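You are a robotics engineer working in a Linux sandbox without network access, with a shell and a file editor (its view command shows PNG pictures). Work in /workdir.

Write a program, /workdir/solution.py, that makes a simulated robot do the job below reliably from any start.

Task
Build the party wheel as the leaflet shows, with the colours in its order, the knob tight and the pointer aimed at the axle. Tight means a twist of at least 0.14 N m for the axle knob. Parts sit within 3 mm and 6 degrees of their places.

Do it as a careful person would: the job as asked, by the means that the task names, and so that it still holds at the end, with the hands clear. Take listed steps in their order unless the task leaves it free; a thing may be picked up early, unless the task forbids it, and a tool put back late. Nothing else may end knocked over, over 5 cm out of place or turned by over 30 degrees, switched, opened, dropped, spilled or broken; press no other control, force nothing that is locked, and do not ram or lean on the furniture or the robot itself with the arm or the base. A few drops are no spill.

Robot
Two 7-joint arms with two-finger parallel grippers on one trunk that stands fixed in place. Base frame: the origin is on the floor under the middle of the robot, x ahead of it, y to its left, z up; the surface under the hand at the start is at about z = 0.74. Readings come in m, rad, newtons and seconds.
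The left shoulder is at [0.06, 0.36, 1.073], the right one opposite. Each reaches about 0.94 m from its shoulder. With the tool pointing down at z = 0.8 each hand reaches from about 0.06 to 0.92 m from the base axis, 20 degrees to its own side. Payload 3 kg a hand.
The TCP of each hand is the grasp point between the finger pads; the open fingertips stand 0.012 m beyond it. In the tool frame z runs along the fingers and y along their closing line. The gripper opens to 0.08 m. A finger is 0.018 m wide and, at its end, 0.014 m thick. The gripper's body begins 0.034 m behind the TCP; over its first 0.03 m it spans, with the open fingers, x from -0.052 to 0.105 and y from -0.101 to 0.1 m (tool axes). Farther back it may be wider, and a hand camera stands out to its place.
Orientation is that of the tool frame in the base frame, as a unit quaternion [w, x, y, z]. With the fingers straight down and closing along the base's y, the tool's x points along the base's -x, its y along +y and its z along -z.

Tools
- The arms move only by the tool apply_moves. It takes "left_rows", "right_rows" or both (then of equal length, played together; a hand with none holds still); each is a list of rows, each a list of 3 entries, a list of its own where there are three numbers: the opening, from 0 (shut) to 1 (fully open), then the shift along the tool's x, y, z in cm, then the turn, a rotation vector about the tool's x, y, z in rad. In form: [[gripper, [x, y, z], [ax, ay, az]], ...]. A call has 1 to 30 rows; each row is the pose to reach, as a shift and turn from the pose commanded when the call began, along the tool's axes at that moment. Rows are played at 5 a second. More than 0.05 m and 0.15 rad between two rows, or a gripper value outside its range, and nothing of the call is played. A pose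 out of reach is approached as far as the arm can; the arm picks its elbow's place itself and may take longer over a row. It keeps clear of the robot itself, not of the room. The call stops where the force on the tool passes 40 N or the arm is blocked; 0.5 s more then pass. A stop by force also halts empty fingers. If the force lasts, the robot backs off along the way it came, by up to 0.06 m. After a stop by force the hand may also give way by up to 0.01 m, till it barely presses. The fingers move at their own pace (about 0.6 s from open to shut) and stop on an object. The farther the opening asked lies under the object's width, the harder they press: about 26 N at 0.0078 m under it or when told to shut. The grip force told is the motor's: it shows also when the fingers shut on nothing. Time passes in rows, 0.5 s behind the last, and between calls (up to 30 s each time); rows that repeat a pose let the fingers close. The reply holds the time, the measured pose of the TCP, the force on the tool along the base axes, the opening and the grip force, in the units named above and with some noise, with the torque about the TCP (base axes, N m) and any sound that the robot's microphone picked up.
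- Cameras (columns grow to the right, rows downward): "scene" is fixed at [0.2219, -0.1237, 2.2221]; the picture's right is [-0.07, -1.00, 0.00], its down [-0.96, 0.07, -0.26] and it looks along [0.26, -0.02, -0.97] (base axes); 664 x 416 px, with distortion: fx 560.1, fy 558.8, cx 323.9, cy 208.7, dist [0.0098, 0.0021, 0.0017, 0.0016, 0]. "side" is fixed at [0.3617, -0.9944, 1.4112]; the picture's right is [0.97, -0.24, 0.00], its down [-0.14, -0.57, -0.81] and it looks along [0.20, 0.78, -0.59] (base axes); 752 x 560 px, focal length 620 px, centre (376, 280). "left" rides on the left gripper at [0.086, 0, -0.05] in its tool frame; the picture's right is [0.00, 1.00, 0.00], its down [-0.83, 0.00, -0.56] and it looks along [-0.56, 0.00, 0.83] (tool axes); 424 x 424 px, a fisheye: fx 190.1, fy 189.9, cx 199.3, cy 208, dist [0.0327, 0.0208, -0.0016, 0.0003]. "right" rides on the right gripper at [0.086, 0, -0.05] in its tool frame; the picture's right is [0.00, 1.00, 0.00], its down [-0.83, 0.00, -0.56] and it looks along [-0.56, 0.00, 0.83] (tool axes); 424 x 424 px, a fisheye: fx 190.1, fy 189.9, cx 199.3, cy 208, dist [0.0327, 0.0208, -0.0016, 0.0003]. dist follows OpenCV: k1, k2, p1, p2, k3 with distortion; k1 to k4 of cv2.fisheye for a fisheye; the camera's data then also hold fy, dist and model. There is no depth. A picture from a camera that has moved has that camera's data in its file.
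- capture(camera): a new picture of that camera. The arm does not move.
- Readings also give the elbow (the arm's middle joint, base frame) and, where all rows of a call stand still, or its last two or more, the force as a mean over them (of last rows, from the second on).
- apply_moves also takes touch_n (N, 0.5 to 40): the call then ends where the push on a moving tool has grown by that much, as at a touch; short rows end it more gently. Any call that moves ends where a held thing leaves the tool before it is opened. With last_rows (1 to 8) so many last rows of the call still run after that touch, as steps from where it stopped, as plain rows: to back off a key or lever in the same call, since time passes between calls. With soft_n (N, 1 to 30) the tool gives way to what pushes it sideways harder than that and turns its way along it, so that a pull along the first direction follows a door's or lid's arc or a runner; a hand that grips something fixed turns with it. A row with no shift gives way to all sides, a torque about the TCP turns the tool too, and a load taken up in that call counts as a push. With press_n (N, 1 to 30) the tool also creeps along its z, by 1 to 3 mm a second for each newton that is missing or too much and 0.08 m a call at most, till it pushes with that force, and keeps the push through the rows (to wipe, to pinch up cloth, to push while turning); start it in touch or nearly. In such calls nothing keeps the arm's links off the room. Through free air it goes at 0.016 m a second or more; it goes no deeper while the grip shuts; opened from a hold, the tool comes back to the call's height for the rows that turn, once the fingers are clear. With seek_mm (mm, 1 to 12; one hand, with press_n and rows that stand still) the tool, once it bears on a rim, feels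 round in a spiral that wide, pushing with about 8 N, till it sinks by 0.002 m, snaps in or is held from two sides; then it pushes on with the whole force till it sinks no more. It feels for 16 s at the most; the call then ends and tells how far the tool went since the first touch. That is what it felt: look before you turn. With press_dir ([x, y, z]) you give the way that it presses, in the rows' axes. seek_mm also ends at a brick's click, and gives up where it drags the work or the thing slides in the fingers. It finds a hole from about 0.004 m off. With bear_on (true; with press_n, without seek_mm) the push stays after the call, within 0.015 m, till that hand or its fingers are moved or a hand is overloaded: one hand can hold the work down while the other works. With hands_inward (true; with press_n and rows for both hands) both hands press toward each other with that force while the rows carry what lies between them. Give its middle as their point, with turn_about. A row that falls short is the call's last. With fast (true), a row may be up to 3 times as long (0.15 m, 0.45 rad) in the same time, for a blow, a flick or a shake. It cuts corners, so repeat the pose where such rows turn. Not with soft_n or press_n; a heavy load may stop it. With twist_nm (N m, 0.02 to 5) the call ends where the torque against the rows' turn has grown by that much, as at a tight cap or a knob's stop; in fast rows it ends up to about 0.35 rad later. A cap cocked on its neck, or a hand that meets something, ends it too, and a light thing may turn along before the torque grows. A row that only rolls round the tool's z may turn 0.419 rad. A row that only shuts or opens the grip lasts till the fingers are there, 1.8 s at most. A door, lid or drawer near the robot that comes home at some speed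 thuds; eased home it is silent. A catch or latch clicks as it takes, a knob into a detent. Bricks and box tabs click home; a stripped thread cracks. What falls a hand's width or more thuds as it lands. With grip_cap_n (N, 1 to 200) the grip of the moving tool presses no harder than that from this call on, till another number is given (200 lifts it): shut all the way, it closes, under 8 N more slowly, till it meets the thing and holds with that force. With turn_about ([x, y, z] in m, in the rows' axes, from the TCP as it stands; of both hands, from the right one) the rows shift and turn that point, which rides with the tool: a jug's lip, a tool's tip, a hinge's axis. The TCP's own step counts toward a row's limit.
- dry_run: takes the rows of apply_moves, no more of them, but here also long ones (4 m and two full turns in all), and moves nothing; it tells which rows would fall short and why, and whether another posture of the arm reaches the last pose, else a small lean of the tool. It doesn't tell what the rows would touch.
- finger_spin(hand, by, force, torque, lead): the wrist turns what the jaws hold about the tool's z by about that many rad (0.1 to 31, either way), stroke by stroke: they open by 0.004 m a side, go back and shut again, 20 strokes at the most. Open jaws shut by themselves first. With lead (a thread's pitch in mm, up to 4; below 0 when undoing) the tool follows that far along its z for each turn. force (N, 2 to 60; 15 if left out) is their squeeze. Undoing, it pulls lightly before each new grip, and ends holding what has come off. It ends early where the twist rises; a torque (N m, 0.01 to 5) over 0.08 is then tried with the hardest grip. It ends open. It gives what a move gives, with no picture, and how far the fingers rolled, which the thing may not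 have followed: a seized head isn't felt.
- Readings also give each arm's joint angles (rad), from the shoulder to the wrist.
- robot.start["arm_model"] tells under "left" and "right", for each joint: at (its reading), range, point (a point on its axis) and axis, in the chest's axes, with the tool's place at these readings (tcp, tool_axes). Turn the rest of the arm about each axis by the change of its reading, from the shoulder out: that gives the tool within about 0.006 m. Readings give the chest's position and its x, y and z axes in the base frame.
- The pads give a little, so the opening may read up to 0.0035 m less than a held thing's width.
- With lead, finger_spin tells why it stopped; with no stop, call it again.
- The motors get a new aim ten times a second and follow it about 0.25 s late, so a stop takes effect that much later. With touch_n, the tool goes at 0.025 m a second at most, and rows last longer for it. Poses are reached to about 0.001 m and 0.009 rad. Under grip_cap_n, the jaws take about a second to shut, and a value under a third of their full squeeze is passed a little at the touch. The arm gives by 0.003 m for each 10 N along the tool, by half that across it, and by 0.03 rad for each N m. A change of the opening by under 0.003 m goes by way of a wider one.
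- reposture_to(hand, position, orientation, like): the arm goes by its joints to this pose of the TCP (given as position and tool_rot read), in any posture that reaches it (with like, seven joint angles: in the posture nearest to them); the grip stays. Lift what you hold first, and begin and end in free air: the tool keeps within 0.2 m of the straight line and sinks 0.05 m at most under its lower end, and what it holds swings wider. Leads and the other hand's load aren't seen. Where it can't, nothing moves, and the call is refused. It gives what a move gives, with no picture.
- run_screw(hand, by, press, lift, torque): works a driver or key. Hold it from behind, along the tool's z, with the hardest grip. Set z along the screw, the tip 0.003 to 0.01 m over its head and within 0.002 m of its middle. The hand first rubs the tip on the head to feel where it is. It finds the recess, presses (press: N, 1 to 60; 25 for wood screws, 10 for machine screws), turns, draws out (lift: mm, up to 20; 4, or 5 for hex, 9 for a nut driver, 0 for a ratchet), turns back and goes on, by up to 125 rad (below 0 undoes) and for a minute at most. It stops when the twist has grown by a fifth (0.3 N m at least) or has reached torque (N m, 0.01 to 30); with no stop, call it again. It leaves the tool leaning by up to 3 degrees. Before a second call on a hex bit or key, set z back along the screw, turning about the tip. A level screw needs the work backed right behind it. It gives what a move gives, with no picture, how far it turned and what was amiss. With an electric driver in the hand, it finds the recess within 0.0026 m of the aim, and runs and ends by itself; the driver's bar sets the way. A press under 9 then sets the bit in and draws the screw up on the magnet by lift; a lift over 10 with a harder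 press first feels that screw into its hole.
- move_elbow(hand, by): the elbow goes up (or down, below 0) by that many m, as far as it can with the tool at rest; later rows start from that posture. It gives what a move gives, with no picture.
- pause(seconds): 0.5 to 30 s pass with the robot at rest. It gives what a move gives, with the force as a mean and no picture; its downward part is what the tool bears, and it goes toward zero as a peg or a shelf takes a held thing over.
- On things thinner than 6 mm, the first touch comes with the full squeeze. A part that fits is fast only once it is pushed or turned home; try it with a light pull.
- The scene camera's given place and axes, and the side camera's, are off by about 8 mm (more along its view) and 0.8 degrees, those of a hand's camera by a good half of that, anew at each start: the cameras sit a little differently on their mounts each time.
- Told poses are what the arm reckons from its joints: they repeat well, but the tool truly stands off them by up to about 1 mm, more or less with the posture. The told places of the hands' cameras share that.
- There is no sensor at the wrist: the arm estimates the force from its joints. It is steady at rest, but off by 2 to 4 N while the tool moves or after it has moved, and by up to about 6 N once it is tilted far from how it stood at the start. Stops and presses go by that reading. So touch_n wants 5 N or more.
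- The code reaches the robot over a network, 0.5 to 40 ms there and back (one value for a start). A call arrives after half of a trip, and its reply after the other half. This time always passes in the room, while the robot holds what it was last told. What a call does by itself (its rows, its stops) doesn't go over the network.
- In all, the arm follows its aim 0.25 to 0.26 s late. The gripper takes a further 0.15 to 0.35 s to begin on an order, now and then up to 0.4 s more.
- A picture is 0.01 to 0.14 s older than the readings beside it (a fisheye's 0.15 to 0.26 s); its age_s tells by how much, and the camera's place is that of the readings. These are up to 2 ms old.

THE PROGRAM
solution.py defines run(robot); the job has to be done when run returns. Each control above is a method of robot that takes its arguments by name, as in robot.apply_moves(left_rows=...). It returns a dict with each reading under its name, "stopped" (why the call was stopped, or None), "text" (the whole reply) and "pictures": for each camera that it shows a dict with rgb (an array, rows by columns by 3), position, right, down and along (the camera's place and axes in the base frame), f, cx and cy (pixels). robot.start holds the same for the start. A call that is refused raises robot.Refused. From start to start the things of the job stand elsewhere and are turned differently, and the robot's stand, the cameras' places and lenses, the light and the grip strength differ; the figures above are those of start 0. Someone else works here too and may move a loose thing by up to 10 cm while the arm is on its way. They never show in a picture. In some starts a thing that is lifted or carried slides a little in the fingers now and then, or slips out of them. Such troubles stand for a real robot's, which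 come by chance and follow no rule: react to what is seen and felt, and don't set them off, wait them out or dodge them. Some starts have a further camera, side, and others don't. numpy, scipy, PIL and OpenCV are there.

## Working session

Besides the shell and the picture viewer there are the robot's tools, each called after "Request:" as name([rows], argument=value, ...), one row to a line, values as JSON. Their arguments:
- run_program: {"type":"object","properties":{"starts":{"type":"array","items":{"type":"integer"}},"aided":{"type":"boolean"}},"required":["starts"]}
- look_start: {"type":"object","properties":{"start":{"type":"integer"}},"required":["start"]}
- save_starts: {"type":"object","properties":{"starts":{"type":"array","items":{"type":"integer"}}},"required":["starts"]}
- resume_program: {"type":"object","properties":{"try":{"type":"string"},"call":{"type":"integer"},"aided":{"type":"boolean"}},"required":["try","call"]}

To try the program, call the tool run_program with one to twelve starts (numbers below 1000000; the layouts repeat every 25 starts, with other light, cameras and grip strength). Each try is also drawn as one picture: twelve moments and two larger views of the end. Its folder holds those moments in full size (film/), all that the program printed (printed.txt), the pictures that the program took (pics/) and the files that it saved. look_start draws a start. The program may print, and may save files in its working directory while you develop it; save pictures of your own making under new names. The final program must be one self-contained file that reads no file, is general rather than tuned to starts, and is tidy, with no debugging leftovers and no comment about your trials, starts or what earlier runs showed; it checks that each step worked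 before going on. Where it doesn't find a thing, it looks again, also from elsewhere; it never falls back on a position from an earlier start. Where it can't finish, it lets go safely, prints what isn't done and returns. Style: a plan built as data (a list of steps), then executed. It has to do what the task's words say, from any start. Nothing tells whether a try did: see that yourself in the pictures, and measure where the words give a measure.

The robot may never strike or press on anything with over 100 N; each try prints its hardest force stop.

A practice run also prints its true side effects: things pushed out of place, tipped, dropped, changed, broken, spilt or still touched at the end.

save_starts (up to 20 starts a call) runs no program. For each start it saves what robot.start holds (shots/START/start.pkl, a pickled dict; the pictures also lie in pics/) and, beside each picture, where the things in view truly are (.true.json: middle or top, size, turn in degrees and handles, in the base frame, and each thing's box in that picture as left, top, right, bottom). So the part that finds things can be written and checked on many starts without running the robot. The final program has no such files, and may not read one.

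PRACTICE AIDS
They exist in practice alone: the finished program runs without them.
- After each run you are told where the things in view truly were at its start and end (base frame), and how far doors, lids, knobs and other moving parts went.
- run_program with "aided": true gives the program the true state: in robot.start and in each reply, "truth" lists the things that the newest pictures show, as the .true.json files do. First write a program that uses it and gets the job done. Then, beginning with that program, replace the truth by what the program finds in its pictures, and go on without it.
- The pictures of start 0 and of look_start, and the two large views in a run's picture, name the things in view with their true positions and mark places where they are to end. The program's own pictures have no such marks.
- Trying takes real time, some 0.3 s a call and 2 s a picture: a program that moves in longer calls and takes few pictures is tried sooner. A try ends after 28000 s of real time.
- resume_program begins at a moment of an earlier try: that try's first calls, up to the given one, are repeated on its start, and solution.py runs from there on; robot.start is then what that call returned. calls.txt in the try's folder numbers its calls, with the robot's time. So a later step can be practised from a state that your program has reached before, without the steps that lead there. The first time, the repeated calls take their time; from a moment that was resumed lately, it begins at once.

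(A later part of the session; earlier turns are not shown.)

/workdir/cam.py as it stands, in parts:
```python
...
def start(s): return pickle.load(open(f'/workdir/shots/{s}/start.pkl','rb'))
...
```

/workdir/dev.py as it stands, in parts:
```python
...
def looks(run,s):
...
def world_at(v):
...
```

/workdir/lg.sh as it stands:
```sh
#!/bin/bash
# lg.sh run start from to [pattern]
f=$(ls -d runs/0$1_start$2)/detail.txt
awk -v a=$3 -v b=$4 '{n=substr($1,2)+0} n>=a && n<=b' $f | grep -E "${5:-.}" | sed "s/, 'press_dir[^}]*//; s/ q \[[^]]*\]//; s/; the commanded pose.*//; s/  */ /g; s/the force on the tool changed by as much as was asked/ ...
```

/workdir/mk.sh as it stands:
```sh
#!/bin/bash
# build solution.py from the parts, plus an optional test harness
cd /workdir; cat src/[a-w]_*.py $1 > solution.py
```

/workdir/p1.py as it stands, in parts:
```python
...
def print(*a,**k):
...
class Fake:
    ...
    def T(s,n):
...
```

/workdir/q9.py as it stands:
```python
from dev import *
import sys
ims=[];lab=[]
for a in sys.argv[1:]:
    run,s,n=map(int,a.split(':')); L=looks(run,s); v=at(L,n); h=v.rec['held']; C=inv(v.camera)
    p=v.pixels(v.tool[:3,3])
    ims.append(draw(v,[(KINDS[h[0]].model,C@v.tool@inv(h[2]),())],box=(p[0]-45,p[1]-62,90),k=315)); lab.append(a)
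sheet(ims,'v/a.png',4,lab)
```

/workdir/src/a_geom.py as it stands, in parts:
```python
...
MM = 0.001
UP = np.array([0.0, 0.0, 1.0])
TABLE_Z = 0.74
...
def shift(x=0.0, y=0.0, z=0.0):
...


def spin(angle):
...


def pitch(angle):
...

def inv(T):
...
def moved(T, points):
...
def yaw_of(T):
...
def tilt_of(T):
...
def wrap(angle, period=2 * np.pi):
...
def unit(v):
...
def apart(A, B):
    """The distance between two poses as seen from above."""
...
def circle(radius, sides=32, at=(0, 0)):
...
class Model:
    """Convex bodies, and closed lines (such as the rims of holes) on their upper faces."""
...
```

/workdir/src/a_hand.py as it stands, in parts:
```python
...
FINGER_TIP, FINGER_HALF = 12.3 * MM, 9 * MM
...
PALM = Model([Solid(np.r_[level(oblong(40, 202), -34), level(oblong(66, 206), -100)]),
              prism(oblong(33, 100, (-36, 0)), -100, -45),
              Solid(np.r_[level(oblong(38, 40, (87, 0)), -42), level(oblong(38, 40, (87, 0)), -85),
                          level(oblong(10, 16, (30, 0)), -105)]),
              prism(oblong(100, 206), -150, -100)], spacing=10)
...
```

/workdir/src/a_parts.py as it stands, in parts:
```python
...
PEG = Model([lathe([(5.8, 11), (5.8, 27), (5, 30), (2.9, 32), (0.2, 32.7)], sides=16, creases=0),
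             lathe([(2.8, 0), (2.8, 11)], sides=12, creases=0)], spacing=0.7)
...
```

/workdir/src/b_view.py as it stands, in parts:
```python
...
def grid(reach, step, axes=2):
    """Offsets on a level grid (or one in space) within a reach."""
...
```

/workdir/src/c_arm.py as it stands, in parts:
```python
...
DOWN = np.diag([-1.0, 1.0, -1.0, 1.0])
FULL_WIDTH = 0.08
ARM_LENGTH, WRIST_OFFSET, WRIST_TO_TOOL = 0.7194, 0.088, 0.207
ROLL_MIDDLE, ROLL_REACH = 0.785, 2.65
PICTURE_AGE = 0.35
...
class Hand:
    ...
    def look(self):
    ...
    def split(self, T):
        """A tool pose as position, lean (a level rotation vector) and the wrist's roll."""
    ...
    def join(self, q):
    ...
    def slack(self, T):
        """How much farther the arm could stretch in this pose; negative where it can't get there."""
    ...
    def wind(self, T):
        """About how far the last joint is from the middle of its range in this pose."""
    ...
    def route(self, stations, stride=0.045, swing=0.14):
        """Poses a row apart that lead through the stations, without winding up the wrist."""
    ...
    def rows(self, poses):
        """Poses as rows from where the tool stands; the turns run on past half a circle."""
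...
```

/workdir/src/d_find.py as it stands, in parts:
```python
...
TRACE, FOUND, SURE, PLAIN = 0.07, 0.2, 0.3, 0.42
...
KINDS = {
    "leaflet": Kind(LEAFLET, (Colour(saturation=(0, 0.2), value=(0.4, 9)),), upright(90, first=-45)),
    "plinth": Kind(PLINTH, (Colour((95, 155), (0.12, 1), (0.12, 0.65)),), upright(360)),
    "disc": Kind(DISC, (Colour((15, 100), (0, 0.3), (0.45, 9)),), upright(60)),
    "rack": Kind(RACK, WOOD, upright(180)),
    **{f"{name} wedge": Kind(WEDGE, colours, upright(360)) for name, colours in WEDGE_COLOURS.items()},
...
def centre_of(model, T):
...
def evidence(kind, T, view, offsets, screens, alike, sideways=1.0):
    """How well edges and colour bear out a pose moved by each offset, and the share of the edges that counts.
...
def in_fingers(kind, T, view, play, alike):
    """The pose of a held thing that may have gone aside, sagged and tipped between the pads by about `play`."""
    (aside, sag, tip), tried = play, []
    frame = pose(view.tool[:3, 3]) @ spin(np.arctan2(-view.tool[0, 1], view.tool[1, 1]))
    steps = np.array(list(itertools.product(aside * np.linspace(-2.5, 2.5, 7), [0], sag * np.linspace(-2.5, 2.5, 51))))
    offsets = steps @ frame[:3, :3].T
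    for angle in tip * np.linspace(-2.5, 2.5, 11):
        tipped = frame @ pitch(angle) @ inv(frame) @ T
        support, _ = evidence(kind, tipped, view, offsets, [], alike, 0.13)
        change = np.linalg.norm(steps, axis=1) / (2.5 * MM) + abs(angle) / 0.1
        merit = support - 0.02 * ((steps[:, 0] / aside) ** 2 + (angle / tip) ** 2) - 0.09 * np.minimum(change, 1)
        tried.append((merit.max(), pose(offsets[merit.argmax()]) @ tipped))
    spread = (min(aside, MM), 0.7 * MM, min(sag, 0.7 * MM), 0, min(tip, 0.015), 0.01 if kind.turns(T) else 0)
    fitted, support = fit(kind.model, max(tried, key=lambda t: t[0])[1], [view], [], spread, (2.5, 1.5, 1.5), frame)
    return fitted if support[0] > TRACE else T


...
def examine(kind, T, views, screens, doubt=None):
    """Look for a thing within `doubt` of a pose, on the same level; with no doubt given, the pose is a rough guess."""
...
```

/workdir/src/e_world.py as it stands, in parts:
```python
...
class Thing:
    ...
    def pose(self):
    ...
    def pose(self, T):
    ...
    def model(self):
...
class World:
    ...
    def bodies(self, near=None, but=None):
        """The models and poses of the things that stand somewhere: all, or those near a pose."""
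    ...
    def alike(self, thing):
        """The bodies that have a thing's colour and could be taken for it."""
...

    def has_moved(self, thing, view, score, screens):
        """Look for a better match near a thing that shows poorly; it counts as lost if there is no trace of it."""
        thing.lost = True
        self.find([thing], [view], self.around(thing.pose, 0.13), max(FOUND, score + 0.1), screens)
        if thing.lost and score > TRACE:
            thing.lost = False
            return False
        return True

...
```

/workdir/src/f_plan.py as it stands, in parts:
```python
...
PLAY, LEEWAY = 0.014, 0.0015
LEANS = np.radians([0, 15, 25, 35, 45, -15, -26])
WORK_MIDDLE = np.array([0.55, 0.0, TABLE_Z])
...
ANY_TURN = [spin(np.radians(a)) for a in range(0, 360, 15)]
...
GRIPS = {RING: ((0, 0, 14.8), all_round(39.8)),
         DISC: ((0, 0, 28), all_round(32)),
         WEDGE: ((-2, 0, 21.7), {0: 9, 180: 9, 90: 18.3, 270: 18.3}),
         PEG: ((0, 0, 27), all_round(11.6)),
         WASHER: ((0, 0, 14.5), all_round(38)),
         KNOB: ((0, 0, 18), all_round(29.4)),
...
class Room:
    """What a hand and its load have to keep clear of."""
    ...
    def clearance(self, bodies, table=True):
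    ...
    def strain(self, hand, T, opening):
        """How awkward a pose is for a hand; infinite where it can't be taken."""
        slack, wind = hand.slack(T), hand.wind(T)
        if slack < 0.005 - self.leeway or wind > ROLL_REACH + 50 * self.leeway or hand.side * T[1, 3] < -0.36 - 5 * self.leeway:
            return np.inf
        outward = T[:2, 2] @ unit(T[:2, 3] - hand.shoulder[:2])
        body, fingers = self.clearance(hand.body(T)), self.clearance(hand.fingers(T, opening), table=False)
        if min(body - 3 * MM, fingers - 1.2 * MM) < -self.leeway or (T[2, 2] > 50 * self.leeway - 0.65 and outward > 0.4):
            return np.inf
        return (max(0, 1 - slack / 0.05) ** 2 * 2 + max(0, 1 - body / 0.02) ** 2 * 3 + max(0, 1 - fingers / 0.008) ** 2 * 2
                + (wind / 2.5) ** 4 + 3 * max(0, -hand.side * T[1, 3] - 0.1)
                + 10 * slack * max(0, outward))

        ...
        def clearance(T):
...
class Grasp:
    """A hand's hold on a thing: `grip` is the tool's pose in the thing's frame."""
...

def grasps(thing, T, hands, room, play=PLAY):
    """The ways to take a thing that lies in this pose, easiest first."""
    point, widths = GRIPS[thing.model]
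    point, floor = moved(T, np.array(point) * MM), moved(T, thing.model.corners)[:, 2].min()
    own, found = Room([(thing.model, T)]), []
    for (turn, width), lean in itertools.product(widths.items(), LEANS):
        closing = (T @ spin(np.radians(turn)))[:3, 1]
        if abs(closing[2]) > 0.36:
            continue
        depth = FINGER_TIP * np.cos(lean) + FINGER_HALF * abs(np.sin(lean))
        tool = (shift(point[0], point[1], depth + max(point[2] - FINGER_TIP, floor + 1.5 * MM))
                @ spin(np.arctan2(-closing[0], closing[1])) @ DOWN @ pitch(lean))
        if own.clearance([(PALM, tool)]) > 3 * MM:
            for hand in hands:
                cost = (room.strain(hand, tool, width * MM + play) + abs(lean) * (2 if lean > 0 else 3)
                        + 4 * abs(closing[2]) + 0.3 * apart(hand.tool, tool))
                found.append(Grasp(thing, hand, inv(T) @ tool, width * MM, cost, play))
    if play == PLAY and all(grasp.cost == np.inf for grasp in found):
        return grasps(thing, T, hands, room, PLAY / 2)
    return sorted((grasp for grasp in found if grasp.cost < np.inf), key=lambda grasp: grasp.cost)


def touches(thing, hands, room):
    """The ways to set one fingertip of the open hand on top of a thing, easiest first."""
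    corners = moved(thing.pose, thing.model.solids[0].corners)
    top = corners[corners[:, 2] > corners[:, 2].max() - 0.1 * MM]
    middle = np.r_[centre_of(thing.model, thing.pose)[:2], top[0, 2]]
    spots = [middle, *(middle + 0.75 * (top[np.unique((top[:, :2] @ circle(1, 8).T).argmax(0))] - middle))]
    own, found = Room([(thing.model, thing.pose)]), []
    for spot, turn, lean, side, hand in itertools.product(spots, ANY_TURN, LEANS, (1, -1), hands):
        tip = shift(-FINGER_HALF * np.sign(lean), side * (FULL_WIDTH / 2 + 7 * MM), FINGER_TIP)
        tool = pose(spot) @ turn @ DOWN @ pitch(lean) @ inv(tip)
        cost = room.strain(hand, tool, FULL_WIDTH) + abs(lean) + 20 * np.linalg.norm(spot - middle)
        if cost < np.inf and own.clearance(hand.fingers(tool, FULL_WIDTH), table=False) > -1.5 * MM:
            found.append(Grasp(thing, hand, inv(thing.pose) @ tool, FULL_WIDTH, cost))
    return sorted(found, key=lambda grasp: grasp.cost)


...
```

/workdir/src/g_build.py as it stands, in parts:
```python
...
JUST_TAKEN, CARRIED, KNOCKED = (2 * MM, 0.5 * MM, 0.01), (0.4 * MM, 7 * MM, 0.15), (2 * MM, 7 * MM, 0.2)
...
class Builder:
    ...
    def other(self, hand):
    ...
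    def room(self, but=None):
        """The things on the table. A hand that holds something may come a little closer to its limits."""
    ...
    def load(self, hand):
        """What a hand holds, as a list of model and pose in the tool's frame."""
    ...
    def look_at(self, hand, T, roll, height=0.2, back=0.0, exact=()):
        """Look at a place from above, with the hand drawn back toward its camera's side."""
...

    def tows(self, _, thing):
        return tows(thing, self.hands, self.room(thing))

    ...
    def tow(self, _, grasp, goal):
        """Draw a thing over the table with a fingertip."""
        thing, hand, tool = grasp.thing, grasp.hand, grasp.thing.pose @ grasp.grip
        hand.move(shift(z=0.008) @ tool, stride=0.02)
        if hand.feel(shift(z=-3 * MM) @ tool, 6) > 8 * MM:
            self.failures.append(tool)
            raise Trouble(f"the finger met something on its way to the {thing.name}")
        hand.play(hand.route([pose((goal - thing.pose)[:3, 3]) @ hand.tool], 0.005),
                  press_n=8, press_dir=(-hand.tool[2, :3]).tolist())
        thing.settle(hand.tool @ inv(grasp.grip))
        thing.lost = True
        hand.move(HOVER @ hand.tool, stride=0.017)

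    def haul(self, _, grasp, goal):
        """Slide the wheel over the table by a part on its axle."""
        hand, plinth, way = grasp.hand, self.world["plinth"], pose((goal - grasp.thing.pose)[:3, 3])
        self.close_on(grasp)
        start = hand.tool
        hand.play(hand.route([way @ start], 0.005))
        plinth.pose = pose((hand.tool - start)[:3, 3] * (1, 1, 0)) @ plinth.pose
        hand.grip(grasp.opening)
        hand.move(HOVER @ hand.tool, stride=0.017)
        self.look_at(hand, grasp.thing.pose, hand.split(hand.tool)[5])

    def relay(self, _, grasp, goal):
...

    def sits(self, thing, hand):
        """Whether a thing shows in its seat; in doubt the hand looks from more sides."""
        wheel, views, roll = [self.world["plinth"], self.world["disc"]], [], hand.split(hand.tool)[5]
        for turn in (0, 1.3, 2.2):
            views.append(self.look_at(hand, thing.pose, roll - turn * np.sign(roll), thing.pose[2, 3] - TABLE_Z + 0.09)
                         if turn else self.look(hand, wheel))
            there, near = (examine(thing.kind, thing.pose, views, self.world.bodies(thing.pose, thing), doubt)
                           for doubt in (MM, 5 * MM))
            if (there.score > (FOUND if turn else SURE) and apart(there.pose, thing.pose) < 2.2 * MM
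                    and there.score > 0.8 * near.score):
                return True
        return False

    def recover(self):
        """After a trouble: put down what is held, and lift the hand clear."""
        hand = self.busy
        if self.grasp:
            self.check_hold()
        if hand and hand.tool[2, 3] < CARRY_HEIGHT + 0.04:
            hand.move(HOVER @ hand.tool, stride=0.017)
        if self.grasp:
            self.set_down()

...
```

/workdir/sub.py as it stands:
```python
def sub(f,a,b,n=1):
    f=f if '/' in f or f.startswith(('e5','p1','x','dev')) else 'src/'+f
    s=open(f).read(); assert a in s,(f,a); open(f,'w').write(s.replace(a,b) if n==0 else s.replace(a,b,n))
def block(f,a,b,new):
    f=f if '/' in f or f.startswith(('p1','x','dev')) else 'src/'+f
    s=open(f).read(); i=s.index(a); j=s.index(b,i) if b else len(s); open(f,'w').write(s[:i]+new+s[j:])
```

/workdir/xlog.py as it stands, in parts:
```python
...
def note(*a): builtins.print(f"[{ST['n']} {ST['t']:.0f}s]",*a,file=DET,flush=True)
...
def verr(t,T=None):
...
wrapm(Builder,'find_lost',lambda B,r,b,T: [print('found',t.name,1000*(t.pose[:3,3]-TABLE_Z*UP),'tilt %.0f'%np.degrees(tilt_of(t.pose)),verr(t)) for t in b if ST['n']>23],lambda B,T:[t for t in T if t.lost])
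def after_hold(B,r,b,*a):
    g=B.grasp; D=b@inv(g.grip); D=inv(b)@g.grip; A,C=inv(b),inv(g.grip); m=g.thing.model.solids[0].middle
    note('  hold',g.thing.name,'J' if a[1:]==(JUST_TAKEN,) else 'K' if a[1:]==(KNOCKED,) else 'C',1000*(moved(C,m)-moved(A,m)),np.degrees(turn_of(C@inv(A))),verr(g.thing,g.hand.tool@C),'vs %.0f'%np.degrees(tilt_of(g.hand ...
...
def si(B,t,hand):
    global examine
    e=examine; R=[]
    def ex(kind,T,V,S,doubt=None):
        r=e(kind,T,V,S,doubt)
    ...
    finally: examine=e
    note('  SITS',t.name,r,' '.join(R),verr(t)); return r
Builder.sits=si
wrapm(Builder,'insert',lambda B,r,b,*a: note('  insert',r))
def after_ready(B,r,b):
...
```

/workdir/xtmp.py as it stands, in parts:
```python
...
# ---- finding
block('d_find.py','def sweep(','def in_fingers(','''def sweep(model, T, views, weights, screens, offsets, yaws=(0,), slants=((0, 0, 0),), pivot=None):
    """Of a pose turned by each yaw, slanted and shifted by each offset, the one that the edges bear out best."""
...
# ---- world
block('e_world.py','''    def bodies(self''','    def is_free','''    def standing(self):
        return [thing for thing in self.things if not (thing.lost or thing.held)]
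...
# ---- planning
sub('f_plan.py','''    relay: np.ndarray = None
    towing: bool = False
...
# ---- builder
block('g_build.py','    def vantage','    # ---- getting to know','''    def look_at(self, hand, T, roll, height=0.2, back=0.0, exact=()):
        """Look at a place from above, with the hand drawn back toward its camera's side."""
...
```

```bash
cd /workdir && python - <<'E'
from sub import sub, block
block('f_plan.py','def grasps(','def tows(','''def grasps(thing, T, hands, room, cramped=False):
    """The ways to take a thing that lies in this pose, easiest first. Cramped ways are tried if there is no other."""
    point, widths = GRIPS[thing.model]
    point, floor = moved(T, np.array(point) * MM), moved(T, thing.model.corners)[:, 2].min()
    play, skews, leans = (PLAY / 2, (0, -5, 5), [*LEANS, STEEPEST]) if cramped else (PLAY, (0,), LEANS)
    own, found = Room([(thing.model, T)]), []
    for (turn, width), skew, lean in itertools.product(widths.items(), skews, leans):
        closing = (T @ spin(np.radians(turn + skew)))[:3, 1]
        depth = FINGER_TIP * np.cos(lean) + FINGER_HALF * abs(np.sin(lean))
        tool = (shift(point[0], point[1], depth + max(point[2] - FINGER_TIP, floor + 1.5 * MM))
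                @ spin(np.arctan2(-closing[0], closing[1])) @ DOWN @ pitch(lean))
        if abs(closing[2]) < 0.36 and own.clearance([(PALM, tool)]) > 3 * MM:
            for hand in hands:
                cost = (room.strain(hand, tool, width * MM + play) + abs(lean) * (2 if lean > 0 else 3)
                        + 4 * abs(closing[2]) + 0.05 * abs(skew) + 0.3 * apart(hand.tool, tool))
                found += [Grasp(thing, hand, inv(T) @ tool, width * MM, cost, play)] if cost < np.inf else []
    return sorted(found, key=lambda grasp: grasp.cost) if found or cramped else grasps(thing, T, hands, room, True)


def touches(thing, hands, room):
    """The ways to set one fingertip of the open hand on top of a thing, easiest first."""
    body, *rest = thing.model.solids
    corners = moved(thing.pose, body.corners)
    top = corners[corners[:, 2] > corners[:, 2].max() - 0.1 * MM]
    middle = np.r_[centre_of(thing.model, thing.pose)[:2], top[0, 2]]
    spots = [middle, *(middle + 0.7 * (top[np.unique((top[:, :2] @ circle(1, 8).T).argmax(0))] - middle))]
    own, found = Room([(Model(rest), thing.pose)] if rest else []), []
    for spot, turn, lean, side, hand in itertools.product(spots, ANY_TURN, LEANS, (1, -1), hands):
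        tip = shift(-FINGER_HALF * np.sign(lean), side * (FULL_WIDTH / 2 + 7 * MM), FINGER_TIP)
        tool = pose(spot) @ turn @ DOWN @ pitch(lean) @ inv(tip)
        cost = room.strain(hand, tool, FULL_WIDTH) + abs(lean) + 20 * np.linalg.norm(spot - middle)
        if cost < np.inf and own.clearance(hand.fingers(tool, FULL_WIDTH), table=False) > 2 * MM:
            found.append(Grasp(thing, hand, inv(thing.pose) @ tool, FULL_WIDTH, cost))
    return sorted(found, key=lambda grasp: grasp.cost)


''')
sub('f_plan.py',"LEANS = np.radians([0, 15, 25, 35, 45, -15, -26])","LEANS, STEEPEST = np.radians([0, 15, 25, 35, 45, -15, -26]), np.radians(55)")
block('f_plan.py','        slack, wind = hand.slack(T), hand.wind(T)','        return (max(0, 1 - slack','''        slack, wind, across = hand.slack(T), hand.wind(T), -hand.side * T[1, 3]
        outward, ease = T[:2, 2] @ unit(T[:2, 3] - hand.shoulder[:2]), 50 * self.leeway
        if (slack < 0.005 - self.leeway or wind > ROLL_REACH + ease or across > 0.36 + 5 * self.leeway
                or (T[2, 2] > ease - 0.65 and outward > 0.4 and slack > 0.04)):
            return np.inf
        body, fingers = self.clearance(hand.body(T)), self.clearance(hand.fingers(T, opening), table=False)
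        if min(body - 3 * MM, fingers - 1.2 * MM) < -self.leeway:
            return np.inf
''')
sub('f_plan.py',"3 * max(0, -hand.side * T[1, 3] - 0.1)\n                + 10","3 * max(0, across - 0.1) + 10")
sub('c_arm.py',"0.785, 2.65","0.785, 2.7")
sub('g_build.py','''        hand.play(hand.route([pose((goal - thing.pose)[:3, 3]) @ hand.tool], 0.005),
                  press_n=8, press_dir=(-hand.tool[2, :3]).tolist())
''','''        start = hand.tool
        for share in (0.25, 0.5, 0.75, 1):
            station = pose(share * (goal - thing.pose)[:3, 3] + (hand.tool - start)[2, 3] * UP) @ start
            hand.play(hand.route([station], 0.005), press_n=8, press_dir=(-hand.tool[2, :3]).tolist())
            if hand.tool[2, 3] < start[2, 3] - 4 * MM:
                break
''')
block('g_build.py','    def sits(','    def recover(','''    def sits(self, thing, hand):
        """Whether a thing shows in its seat; in doubt the hand looks from more sides."""
        wheel, views, roll = [self.world["plinth"], self.world["disc"]], [], hand.split(hand.tool)[5]
        for turn in (0, 1.3, 2.2):
            views.append(self.look_at(hand, thing.pose, roll - turn * np.sign(roll), thing.pose[2, 3] - TABLE_Z + 0.09)
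                         if turn else self.look(hand, wheel))
            if self.world.shows(thing, views, FOUND if turn else SURE):
                return True
        return False

''')
sub('e_world.py','''    def has_moved(''','''    def shows(self, thing, views, least):
        """Whether the views show a thing right where it should be. A peg has to stand out from its bush."""
        screens = self.bodies(thing.pose, thing)
        there, near = (examine(thing.kind, thing.pose, views, screens, doubt) for doubt in (MM, 5 * MM))
        if there.score < max(least, 0.8 * near.score) or apart(there.pose, thing.pose) > 2.2 * MM:
            return False
        if thing.model is not PEG:
            return True
        support, counted = evidence(thing.kind, thing.pose, views[-1], grid(2 * MM, MM), screens, self.alike(thing))
        return counted.mean() > 0.55 and support.max() > 0.48 * counted[support.argmax()]

    def has_moved(''')
E
OMP_NUM_THREADS=1 timeout 580 python p1.py 112 124 105 108 111 118 123 100
```

```text
112 sim 366 cpu 20 peg:l+55/6.4 peg:l+25/2.1 poin:r-15/2.0
105 sim 379 cpu 19 ring:l+35/2.5 yell:r+0/1.5 peg:l+15/1.3 wash:l+15/1.7 poin:r-15/1.1T
   ! wedges into the disc: no hand can bring the red wedge to its place
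124 sim 187 cpu 59 ring:l+35/3.0T(5s) ring:l+15/1.2 gree:r+25/2.1R FAILED no hand can bring the red wedge to its place
108 sim 421 cpu 20 ring:r+15/0.9 gree:r+45/5.2R peg:r+15/1.0 peg:l+35/2.7
111 sim 394 cpu 18 red:r+15/1.6R peg:l+15/1.1 poin:r-26/1.0T
118 sim 423 cpu 17 ring:l+25/2.8 blue:r+25/1.0 purp:r+15/2.4 peg:r-15/2.0L peg:r+15/1.1 peg:l+25/1.5 peg:l+15/0.7 peg:l+15/0.7 poin:r+0/0.0T
123 sim 399 cpu 15 peg:r+15/1.0 peg:r+25/2.1 peg:l+15/1.0 peg:l+25/2.0 wash:r+15/0.9 poin:r+45/4.8R
100 sim 406 cpu 21 peg:l+15/1.6 peg:l-0/0.3RL(5s) peg:r-15/1.0L wash:r+15/1.0 post:r+15/1.1 poin:r+15/1.6
```

```bash
cd /workdir && python - <<'E'
from sub import sub, block
sub('f_plan.py','''        if cost < np.inf and own.clearance(hand.fingers(tool, FULL_WIDTH), table=False) > 2 * MM:
            found.append(Grasp(thing, hand, inv(thing.pose) @ tool, FULL_WIDTH, cost))''','''        gap = own.clearance(hand.fingers(tool, FULL_WIDTH), table=False) if cost < np.inf else -1
        if gap > -1.5 * MM:
            found.append(Grasp(thing, hand, inv(thing.pose) @ tool, FULL_WIDTH, cost + 500 * max(0, 3 * MM - gap)))''')
sub('f_plan.py',"middle + 0.7 * (top","middle + 0.75 * (top")
sub('xlog.py',"def after_hold(B,r,b,*a):","def after_hold(B,r,b,*a):\n    if r>0.002 and a[1:]!=(JUST_TAKEN,): print('slid',B.grasp.thing.name,'%.1f'%(1000*r),verr(B.grasp.thing,B.grasp.hand.tool@inv(B.grasp.grip)),'vs %.0f'%np.degrees(tilt_of(B.grasp.hand.tool@inv(B.grasp.grip))))")
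sub('xlog.py',"    note('  SITS',t.name,r,' '.join(R),verr(t)); return r","    note('  SITS',t.name,r,' '.join(R),verr(t))\n    if len(R)>2: print('sits',t.name,r,' '.join(R),verr(t))\n    return r")
E
OMP_NUM_THREADS=1 timeout 580 python p1.py 124 105 111 118; cat q8.py
```

```text
105 sim 379 cpu 18 ring:l+35/2.5 yell:r+0/1.5 peg:l+15/1.3 wash:l+15/1.7 poin:r-15/1.1T
124 sim 424 cpu 23 ring:l+35/2.9T(5s) ring:l+15/1.2 gree:r+25/2.1R red:r+45/3.9T red:r+15/1.9R wash:r+15/0.8
111 sim 394 cpu 18 red:r+15/1.6R peg:l+15/1.1 poin:r-26/1.0T
118 sim 423 cpu 15 ring:l+25/2.8 blue:r+25/1.0 purp:r+15/2.4 peg:r-15/2.0L peg:r+15/1.1 peg:l+25/1.5 peg:l+15/0.7 peg:l+15/0.7 poin:r+0/0.0T
from dev import *
import sys
NAME={'plinth':'wheel plinth','disc':'wheel disc','ring':'bearing ring','washer':'hub washer','peg':'wheel peg'}
def cases(rs):
    out=[]
    for run,s in rs:
        k=0; base=None
        for v in looks(run,s):
            h=v.rec['held']
            if not h: k=0; continue
            if h[1]!=v.cam: continue
            k+=1; kind=KINDS[h[0]]; m=kind.model; mid=(m.corners.min(0)+m.corners.max(0))/2
            tr=[t for t in v.truth if t['name']==NAME.get(h[0],h[0])]
            if not tr: continue
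            t=min(tr,key=lambda t:np.linalg.norm(moved(v.tool@inv(h[2]),mid)-t['centre']))
            if k==2: base=h[2]
            if k in(2,3):
                v.hsv; v.past_fingers
                v.rec=None; v.truth=None
                out.append((s,v.n,k,h[0],v,v.tool@inv(base),np.array(t['centre']),t['tilt'],mid))
    return out
def report(C,f,show=True):
    E=[]
    for s,n,k,name,v,T,c,tilt,mid in C:
        S,sup=f(KINDS[name],T,v,*CARRIED)
        e=1000*(moved(S,mid)-c); e0=1000*(moved(T,mid)-c); dt=np.degrees(tilt_of(S))-tilt
        E.append((name=='peg',e[2],dt))
        if show and (abs(e[2])>2 or abs(dt)>2.5): print(s,n,k,name,'%.2f'%sup,'z before %.1f after %.1f'%(e0[2],e[2]),'tilt true',tilt,'est %.0f'%np.degrees(tilt_of(S)))
    E=np.array(E)
    for p in (1,0): r=E[E[:,0]==p]; print('peg' if p else 'other',len(r),'z',np.percentile(abs(r[:,1]),[50,90,100]).round(1),'tilt',np.percentile(abs(r[:,2]),[50,90,100]).round(1))
def variant(wc,wy,pen=0.04,pa=0.015,refine=True):
  def f(kind, T, view, aside, sag, tip):
    frame = pose(view.tool[:3, 3]) @ spin(np.arctan2(-view.tool[0, 1], view.tool[1, 1]))
    ticks = np.linspace(-2.5, 2.5, 31)
    offsets = np.array(list(itertools.product(aside * ticks[::5], [0], sag * np.linspace(-2.5,2.5,51))))
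    tried = []; C=inv(view.camera); col=cv2.GaussianBlur(kind.coloured(view.hsv).astype(np.float32),(0,0),0.8)
    for angle in tip * ticks[::3]:
        tipped = frame @ pitch(angle) @ inv(frame) @ T
        sight=Sight(view,kind.model,C@tipped,[(m,C@S) for m,S in view.fingers()],200)
        at0,nm=sight.lines(C@tipped)
        if wy: sight.weight=sight.weight*(0.15+np.abs(nm[:,1]))
        at=view.lens(moved(C@tipped,sight.points)+(offsets@(C@frame)[:3,:3].T)[:,None])
        support=sight.support(at,nm)
        if wc:
            inside=view.mask([(kind.model,tipped)]) 
            side=sample(inside,at0+3*nm)-sample(inside,at0-3*nm)
            w=sight.weight*side
            support=support+wc*(sample(col,at-2*nm)-sample(col,at+2*nm))@w/(np.abs(w).sum()+1e-9)
        change = np.linalg.norm(offsets, axis=1) / (2 * MM) + abs(angle) / 0.07
        merit = support - pa * ((offsets[:, 0] / aside) ** 2 + (angle / tip) ** 2) - pen * np.minimum(change, 1)
        tried.append((merit.max(), frame @ pose(offsets[merit.argmax()]) @ inv(frame) @ tipped))
    spread = (min(aside, MM), 0.7 * MM, min(sag, MM), 0, min(tip, 0.02), 0.01 if kind.turns(T) else 0)
    T, support = fit(kind.model, max(tried, key=lambda t: t[0])[1], [view], [], spread, (2.5, 1.5, 1.5), frame)
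    return T, support[0]
  return f
if __name__=='__main__':
    C=cases([(20,s) for s in (110,125,130,133,138,149)])
    print('now'); report(C,in_fingers)
    for a in ((0,1),(0.4,0),(0.4,1),(0.4,1,0.1),(0.8,1,0.12)):
        print(a); report(C,variant(*a))
```

```bash
cd /workdir && cat > q11.py <<'E'
from dev import *
from multiprocessing import Pool
import sys
NAME={'plinth':'wheel plinth','disc':'wheel disc','ring':'bearing ring','washer':'hub washer','peg':'wheel peg'}
def one(rs):
    run,s=rs; L=looks(run,s); k=0; out=[]
    for i,v in enumerate(L[:-1]):
        h=v.rec['held']
        if not h: k=0; continue
        if h[1]!=v.cam: continue
        k+=1; kind=KINDS[h[0]]; m=kind.model; mid=(m.corners.min(0)+m.corners.max(0))/2
        tr=[t for t in v.truth if t['name']==NAME.get(h[0],h[0])]
        if k==2: base=h[2]
        if not tr or k not in (2,3): continue
        t=min(tr,key=lambda t:np.linalg.norm(moved(v.tool@inv(h[2]),mid)-t['centre']))
        W=world_at(v); d=[x for x in v.truth if x['name']=='wheel disc']
        if run==20 and d and W['disc'].fitted: W['disc'].pose=W['disc'].pose@spin(wrap(np.radians([x for kk,x in d[0].items() if 'turn' in kk or 'yaw' in kk][0])-yaw_of(W['disc'].pose),np.pi/3))
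        T=v.tool@inv(base); S=in_fingers(kind,T,v,CARRIED,W.alike(next(x for x in W.things if x.held)) if m is PEG else [])
        e=1000*(moved(S,mid)-t['centre']); e0=1000*(moved(T,mid)-t['centre']); tilt=np.degrees(tilt_of(S))
        out.append((m is PEG,e[2],tilt-t['tilt']))
        if abs(e[2])>2 or abs(tilt-t['tilt'])>3: print(run,s,v.n,k,h[0],'z before %.1f after %.1f'%(e0[2],e[2]),'tilt true',t['tilt'],'est %.0f'%tilt,flush=True)
    return out
if __name__=='__main__':
    RS=[tuple(map(int,a.split(':'))) for a in sys.argv[1:]] or [(20,s) for s in (110,125,130,133,138,149)]+[(21,s) for s in (110,130,138,149)]
    E=np.array(sum(Pool(2).map(one,RS,1),[]))
    for p in (1,0): r=E[E[:,0]==p]; print('peg' if p else 'other',len(r),'z',np.percentile(abs(r[:,1]),[50,90,100]).round(1),'tilt',np.percentile(abs(r[:,2]),[50,90,100]).round(1))
E
OMP_NUM_THREADS=1 python q11.py
```

```text
20 110 238 2 peg z before 4.8 after 3.2 tilt true 0 est 0
20 110 240 3 peg z before 4.0 after 1.3 tilt true 0 est 4
20 130 264 2 peg z before -0.8 after 2.6 tilt true 1 est 4
20 130 305 3 peg z before 0.4 after 0.2 tilt true 3 est 14
20 138 196 2 peg z before 0.1 after -0.9 tilt true 0 est 4
20 149 216 3 red wedge z before 2.7 after -1.5 tilt true 8 est 5
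21 110 144 3 green wedge z before 10.3 after -0.4 tilt true 1 est 5
21 130 184 3 peg z before 0.0 after -0.6 tilt true 1 est 8
21 138 189 2 peg z before 1.1 after -0.1 tilt true 1 est 4
21 138 278 3 peg z before 0.2 after 0.1 tilt true 0 est 12
peg 122 z [0.4 0.8 3.2] tilt [ 0.4  0.8 12.2]
other 173 z [0.3 0.7 1.5] tilt [0.5 0.9 3.8]
```

```bash
cd /workdir && cat > q13.py <<'E'
from dev import *
from multiprocessing import Pool
import sys
def cases(rs):
    run,s=rs; L=looks(run,s); k=0; out=[]
    for i,v in enumerate(L[:-1]):
        h=v.rec['held']
        if not h: k=0; continue
        if h[1]!=v.cam or h[0]!='peg': continue
        k+=1; m=PEG; mid=(m.corners.min(0)+m.corners.max(0))/2
        tr=[t for t in v.truth if t['name']=='wheel peg']
        if k==2: base=h[2]
        if not tr or k not in (2,3): continue
        t=min(tr,key=lambda t:np.linalg.norm(moved(v.tool@inv(h[2]),mid)-t['centre']))
        W=world_at(v); d=[x for x in v.truth if x['name']=='wheel disc']
        if run==20 and d and W['disc'].fitted: W['disc'].pose=W['disc'].pose@spin(wrap(np.radians([x for kk,x in d[0].items() if 'turn' in kk or 'yaw' in kk][0])-yaw_of(W['disc'].pose),np.pi/3))
        T=v.tool@inv(base); kind=KINDS['peg']; alike=W.alike(next(x for x in W.things if x.held))
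        aside,sag,tip=CARRIED
        frame = pose(v.tool[:3, 3]) @ spin(np.arctan2(-v.tool[0, 1], v.tool[1, 1]))
        steps = np.array(list(itertools.product(aside * np.linspace(-2.5, 2.5, 7), [0], sag * np.linspace(-2.5, 2.5, 51))))
        offsets = steps @ frame[:3, :3].T; rows=[]
        for angle in tip * np.linspace(-2.5, 2.5, 11):
            tipped = frame @ pitch(angle) @ inv(frame) @ T
            s1,c1=evidence(kind,tipped,v,offsets,[],alike,0.13); s0,_=evidence(kind,tipped,v,offsets,[],[],0.13)
            rows.append(np.c_[steps[:,0],steps[:,2],np.full(len(steps),angle),s1,c1,s0,moved(tipped,mid)[2]+steps[:,2]-t['centre'][2],np.full(len(steps),np.degrees(tilt_of(tipped))-t['tilt'])])
        out.append(((run,s,v.n,k,t['tilt']),np.concatenate(rows)))
    return out
if __name__=='__main__':
    RS=[(20,s) for s in (110,125,130,133,138,149)]+[(21,s) for s in (110,130,138,149)]+[(19,101),(19,110)]
    pickle.dump(sum(Pool(2).map(cases,RS,1),[]),open('q13.pkl','wb'))
E
OMP_NUM_THREADS=1 python q13.py; cat > q14.py <<'E'
import numpy as np,pickle
C=pickle.load(open('q13.pkl','rb')); aside,sag,tip=.0004,.007,.15
def ev(name,f,pen=.09,pa=.02,show=False):
    bad=[]
    for key,R in C:
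        x,z,a,s1,c1,s0,ez,et=R.T
        change=np.hypot(x,z)/.0025+abs(a)/.1
        m=f(s1,c1,s0)-pa*((x/aside)**2+(a/tip)**2)-pen*np.minimum(change,1); j=m.argmax()
        if abs(ez[j])>.002 or abs(et[j])>4.5: bad.append(f"{key} dz{1e3*ez[j]:.1f} dt{et[j]:.0f}")
    print(name,pen,pa,len(bad),bad)
print(len(C),'slid:',sum(abs(R[np.argmin(abs(R[:,0])+abs(R[:,1])+abs(R[:,2])),6])>.002 for k,R in C))
for pen in (.09,.14):
  for n in (0,.3,.5,.7): ev(f'neutral {n}',lambda s1,c1,s0:s1+n*(1-c1),pen)
  ev('unmasked',lambda s1,c1,s0:s0,pen)
  ev('norm',lambda s1,c1,s0:(s1+.1)/(c1+.2),pen)
  ev('half',lambda s1,c1,s0:.5*(s1+s0)+.2*(1-c1),pen)
E
python q14.py
```

```text
131 slid: 4
neutral 0 0.09 0.02 8 ['(20, 110, 238, 2, 0) dz3.4 dt0', '(20, 110, 240, 3, 0) dz1.3 dt5', '(20, 130, 264, 2, 1) dz2.6 dt3', '(20, 130, 305, 3, 3) dz-0.4 dt11', '(21, 130, 184, 3, 1) dz-0.6 dt7', '(21, 138, 278, 3, 0) dz-0.3 dt13', '(19, 101, 214, 2, 0) dz3.5 dt13', '(19, 110, 171, 2, 2) dz0.6 dt11']
neutral 0.3 0.09 0.02 6 ['(20, 110, 238, 2, 0) dz3.4 dt0', '(20, 110, 240, 3, 0) dz1.3 dt5', '(21, 130, 184, 3, 1) dz-0.6 dt7', '(21, 138, 278, 3, 0) dz-0.4 dt8', '(19, 101, 214, 2, 0) dz3.5 dt13', '(19, 110, 171, 2, 2) dz0.6 dt11']
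neutral 0.5 0.09 0.02 5 ['(20, 110, 238, 2, 0) dz3.4 dt0', '(20, 110, 240, 3, 0) dz1.3 dt5', '(21, 130, 184, 3, 1) dz-0.6 dt7', '(21, 138, 278, 3, 0) dz-0.4 dt8', '(19, 101, 214, 2, 0) dz3.5 dt13']
neutral 0.7 0.09 0.02 5 ['(20, 110, 238, 2, 0) dz3.4 dt0', '(20, 110, 240, 3, 0) dz1.3 dt5', '(21, 130, 184, 3, 1) dz-0.6 dt7', '(19, 101, 214, 2, 0) dz3.5 dt13', '(19, 101, 232, 2, 0) dz-15.5 dt0']
unmasked 0.09 0.02 7 ['(20, 110, 238, 2, 0) dz3.4 dt0', '(20, 110, 240, 3, 0) dz2.6 dt0', '(20, 138, 234, 3, 0) dz2.5 dt22', '(21, 110, 248, 2, 0) dz-1.7 dt13', '(21, 138, 191, 3, 4) dz-2.4 dt4', '(19, 101, 214, 2, 0) dz3.5 dt13', '(19, 110, 171, 2, 2) dz0.5 dt7']
norm 0.09 0.02 5 ['(20, 110, 238, 2, 0) dz3.4 dt0', '(20, 110, 240, 3, 0) dz1.3 dt5', '(21, 130, 184, 3, 1) dz-0.6 dt7', '(21, 138, 278, 3, 0) dz-0.4 dt8', '(19, 101, 214, 2, 0) dz3.5 dt13']
half 0.09 0.02 5 ['(20, 110, 238, 2, 0) dz3.4 dt0', '(20, 110, 240, 3, 0) dz2.6 dt0', '(21, 130, 184, 3, 1) dz-0.6 dt7', '(19, 101, 214, 2, 0) dz3.5 dt13', '(19, 110, 171, 2, 2) dz0.5 dt7']
neutral 0 0.14 0.02 4 ['(20, 110, 238, 2, 0) dz4.1 dt0', '(20, 110, 240, 3, 0) dz3.3 dt0', '(19, 101, 214, 2, 0) dz3.5 dt13', '(19, 110, 171, 2, 2) dz0.6 dt11']
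neutral 0.3 0.14 0.02 4 ['(20, 110, 238, 2, 0) dz3.4 dt0', '(20, 110, 240, 3, 0) dz3.3 dt0', '(19, 101, 214, 2, 0) dz3.5 dt13', '(19, 110, 171, 2, 2) dz0.6 dt11']
neutral 0.5 0.14 0.02 3 ['(20, 110, 238, 2, 0) dz3.4 dt0', '(20, 110, 240, 3, 0) dz3.3 dt0', '(19, 101, 214, 2, 0) dz3.5 dt13']
neutral 0.7 0.14 0.02 4 ['(20, 110, 238, 2, 0) dz3.4 dt0', '(20, 110, 240, 3, 0) dz3.3 dt0', '(19, 101, 214, 2, 0) dz3.5 dt13', '(19, 101, 232, 2, 0) dz-15.5 dt0']
unmasked 0.14 0.02 5 ['(20, 110, 238, 2, 0) dz3.4 dt0', '(20, 110, 240, 3, 0) dz3.3 dt0', '(21, 138, 191, 3, 4) dz-2.4 dt4', '(19, 101, 214, 2, 0) dz3.5 dt13', '(19, 110, 171, 2, 2) dz0.5 dt7']
norm 0.14 0.02 4 ['(20, 110, 238, 2, 0) dz3.4 dt0', '(20, 110, 240, 3, 0) dz2.6 dt0', '(21, 138, 278, 3, 0) dz-0.4 dt8', '(19, 101, 214, 2, 0) dz3.5 dt13']
half 0.14 0.02 4 ['(20, 110, 238, 2, 0) dz3.4 dt0', '(20, 110, 240, 3, 0) dz3.3 dt0', '(19, 101, 214, 2, 0) dz3.5 dt13', '(19, 110, 171, 2, 2) dz0.5 dt7']
```

```bash
cd /workdir && OMP_NUM_THREADS=1 python q9.py 20:110:235 20:110:238 20:110:240 19:101:211 19:101:214 19:101:216 21:130:182 21:130:184; W=170 ./lg.sh 20 110 228 250; W=170 ./lg.sh 19 101 208 222
```

```text
[228 380s] l 13 [ 426.4 -125.3 128.5] F [-0.6 1.2 1.2] w 0.0 heard: thud | row 13: the held thing left the tool
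[228 380s] PRINT pegs into the rim: the left arm stopped: row 13: the held thing left the tool
[228 380s] PRINT pegs into the rim: the peg slipped out of the fingers
[229 381s] l 4 [ 426.4 -124.7 177.8] F [0.7 0.8 0. ] w 0.0 
[229 381s] CHOOSE peg left at [913.9 205.9] lean 45 roll 170 cost 2.8 slack 0.024 
[230 386s] l 15 [914. 205.4 79.4] F [-1.4 1. 0.3] w 25.8 
[231 386s] look left peg s0.43 d1.8/0.0 err[-0.8 1.5 0.3] tilt 0
[232 387s] l 2 [912.8 208.1 64.9] F [0.2 0.1 0. ] w 25.8 
[233 389s] l 8 {'touch_n': 10} [913.6 207.3 30.2] F [-1.3 0.8 2.5] w 25.8 
[234 390s] l 1 [913.6 207.3 30.3] F [-0.9 1. 2.5] w 11.0 
[235 390s] hold peg J [ 1.1 -0.3 -0.8] [ 0. 0.1 -0. ] err[-0.6 0.7 0.5] tilt 1 vs 0
[236 392s] l 4 [913. 208.1 78.3] F [ 0.2 1.1 -0.3] w 10.6 
[237 396s] l 15 [ 426.2 -125.6 130.8] F [ 0.9 1.2 -0.4] w 10.6 
[238 396s] look left disc s0.61 d1.3/-0.1 err[0. 0.4 0. ] tilt 0; knob s0.76 d3.5/0.0 ; washer s0.58 d3.6/0.0 err[-0.2 1. 0. ] tilt 0
[238 396s] hold peg C [-0.2 0.2 1.2] [-0. -0.2 0. ] err[-0.1 1.2 3.8] tilt 0 vs 1
[239 398s] l 4 [ 425.7 -125.3 84. ] F [ 1. 1.7 -0.9] w 10.6 
[240 398s] look left disc s0.60 d0.2/0.1 err[-0.2 0.4 0. ] tilt 0
[240 398s] hold peg C [0. 0. 0.] [ 0. -0.5 -0. ] err[0.7 1.4 3. ] tilt 0 vs 0
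[241 400s] l 2 [ 424.7 -124.8 81.2] F [ 0.3 1.3 -1.4] w 10.6 
[242 402s] l 8 {'touch_n': 6} [ 424.9 -125.4 67.8] F [0.4 2.1 3.3] w 10.6 row 8: TOUCH
[242 402s] insert True
[243 403s] l 1 [ 424.9 -125.4 67.7] F [0.3 2.3 1.4] w 25.8 
[244 405s] l 4 [ 424.6 -125.3 117.3] F [-1.3 1.7 -1.9] w 25.8 
[245 405s] look left disc s0.59 d0.4/0.0 err[-1.3 0.8 0. ] tilt 0
[245 405s] SITS peg True 0.51/0.7 0.51/0.7 err[-1. 1.6 0.8] tilt 0
[245 405s] CHOOSE peg left at [837.3 416.6] lean 0 roll 49 cost 0.9 slack 0.021 
[246 411s] l 20 [837.9 416.2 78.4] F [-1.3 0.8 -0.8] w 25.8 
[247 411s] look left rack s0.03 d0.0/0.0 LOST ; peg s0.60 d0.4/0.0 err[-0.1 -0.2 0.3] tilt 0
[248 413s] l 2 [836.9 417.3 62.1] F [-0.5 0.5 2.5] w 25.8 
[249 415s] l 8 {'touch_n': 10} [837.3 416.5 26.8] F [-0.3 -0.3 1. ] w 25.8 
[250 416s] l 1 [837.3 416.6 26.9] F [0.6 1.5 0.4] w 11.0 
[208 356s] r 8 {'touch_n': 10} [ 472.8 -105.9 64. ] F [0.3 0.4 0.9] w 25.7 
[209 357s] r 1 [ 472.8 -105.9 64.2] F [0.5 0.4 0.9] w 10.9 
[210 359s] r 4 [ 471.3 -105.9 114.6] F [ 0.3 -0.3 -0.7] w 10.9 
[211 360s] r 3 [ 388.4 -135.8 128.3] F [ 1.3 0.5 -0.2] w 10.9 
[212 360s] look right disc s0.50 d0.5/-0.1 err[ 0.5 -0.2 0. ] tilt 0
[212 360s] hold [ 0.5 -0.4 0.3] [ 0. -0.1 0. ] err[-0.2 -5.2 0. ] tilt 0
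[213 362s] r 4 [ 387.8 -135.4 79.5] F [ 0.6 -0.3 0.7] w 10.9 
[214 362s] look right disc s0.12 d0.0/0.0 err[ 0.5 -0.2 0. ] tilt 0
[214 362s] hold [-0.6 -0.1 0.1] [ 0. -0.4 -0. ] err[ 0.4 -4.7 0.5] tilt 0
[215 364s] r 2 [ 387.7 -135.7 79. ] F [ 0.6 -0.5 -0.3] w 10.9 
[216 366s] r 9 {'touch_n': 6} [ 388.1 -135.6 73.9] F [ 0.8 -0.5 1. ] w 10.9 row 5: TOUCH
[217 381s] r 2 {'press_n': 6, 'seek_mm': 3} [ 390.2 -136.8 62. ] F [ 0.5 -0.9 0.1] w 10.9 went: [0.002, -0.0015, -0.0118] | row 2: it sank and bears again, or is held fro
[218 382s] r 1 {'touch_n': 6} [ 390.1 -136.9 62. ] F [-0.2 -0.7 0.1] w 10.9 
[218 382s] insert True
[219 383s] r 1 [ 390.1 -136.8 62. ] F [-0.4 -0.2 -1.2] w 25.7 
[220 384s] r 4 [ 390.1 -137.3 112.4] F [ 0.5 -1. -1.4] w 25.7 
[221 384s] look right disc s0.58 d0.6/-2.7 err[0.1 0.9 0. ] tilt 0
[221 384s] SITS peg True 0.54 [-0.2 0.6 0. ] err[0.4 0.5 0.9] tilt 0
[222 389s] r 13 [ 439.7 -620. 289.7] F [1.3 0.2 0.4] w 25.7 
[222 389s] CHOOSE peg left at [700.8 158.8] lean 0 roll 43 cost 0.1 slack 0.127 Traceback (most recent call last):
  File "/workdir/q9.py", line 7, in <module>
    ims.append(draw(v,[(KINDS[h[0]].model,C@v.tool@inv(h[2]),())],box=(p[0]-45,p[1]-62,90),k=315)); lab.append(a)
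                              ~^^^
TypeError: 'NoneType' object is not subscriptable
```

View /workdir/v/a.png

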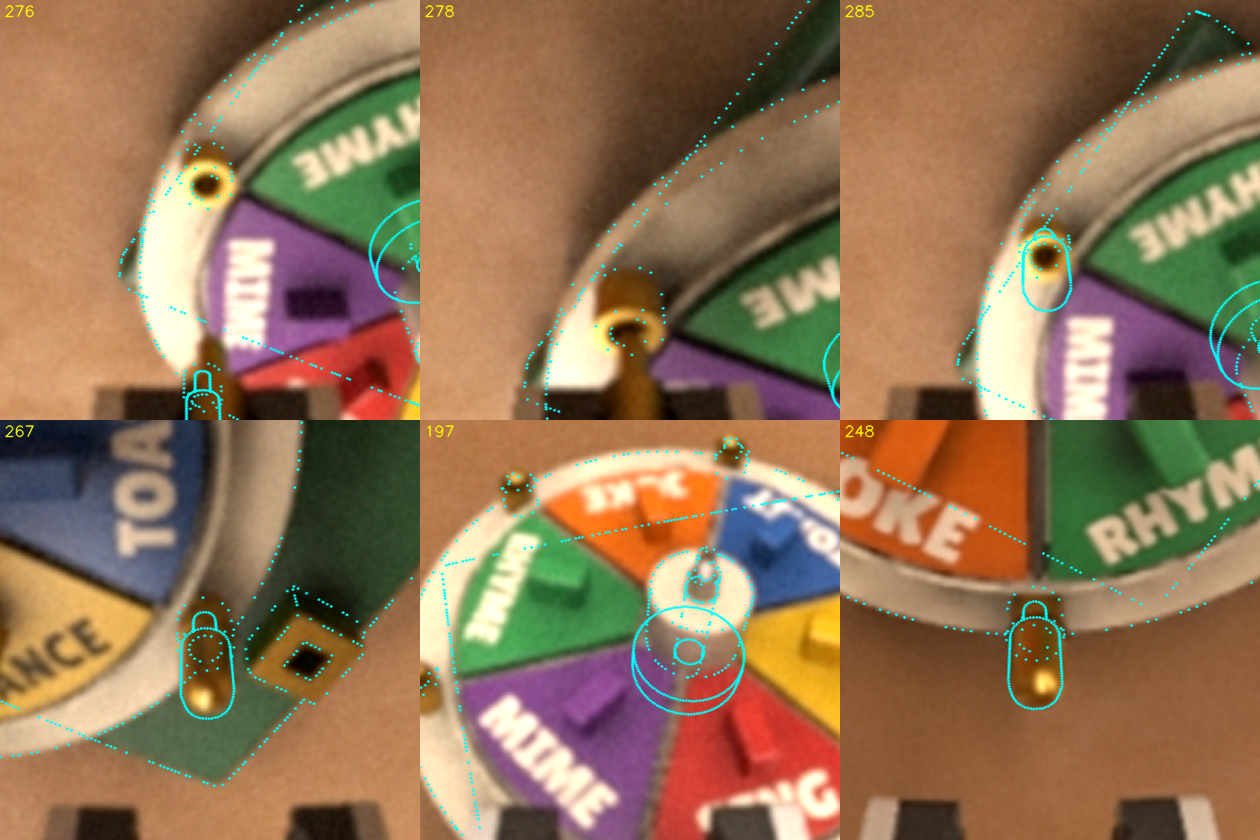

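```bash
cd /workdir && python - <<'E'
from sub import sub, block
sub('d_find.py','''        support, _ = evidence(kind, tipped, view, offsets, [], alike, 0.13)
        change = np.linalg.norm(steps, axis=1) / (2.5 * MM) + abs(angle) / 0.1
        merit = support - 0.02 * ((steps[:, 0] / aside) ** 2 + (angle / tip) ** 2) - 0.09 * np.minimum(change, 1)
''','''        support, counted = evidence(kind, tipped, view, offsets, [], alike, 0.13)
        change = np.minimum(np.linalg.norm(steps, axis=1) / (2.5 * MM) + abs(angle) / 0.1, 1)
        merit = support - 0.5 * counted - 0.13 * change - 0.02 * ((steps[:, 0] / aside) ** 2 + (angle / tip) ** 2)
''')
E
OMP_NUM_THREADS=1 python q11.py && ./mk.sh xlog.py
```

```text
20 110 238 2 peg z before 4.8 after 3.2 tilt true 0 est 0
20 110 240 3 peg z before 4.0 after 3.1 tilt true 0 est 0
20 149 216 3 red wedge z before 2.7 after -1.5 tilt true 8 est 5
20 138 196 2 peg z before 0.1 after -0.9 tilt true 0 est 4
21 110 144 3 green wedge z before 10.3 after -0.4 tilt true 1 est 5
21 138 189 2 peg z before 1.1 after -0.1 tilt true 1 est 4
peg 122 z [0.4 0.8 3.2] tilt [0.4 0.8 4.4]
other 173 z [0.3 0.7 1.5] tilt [0.5 0.9 3.8]
```

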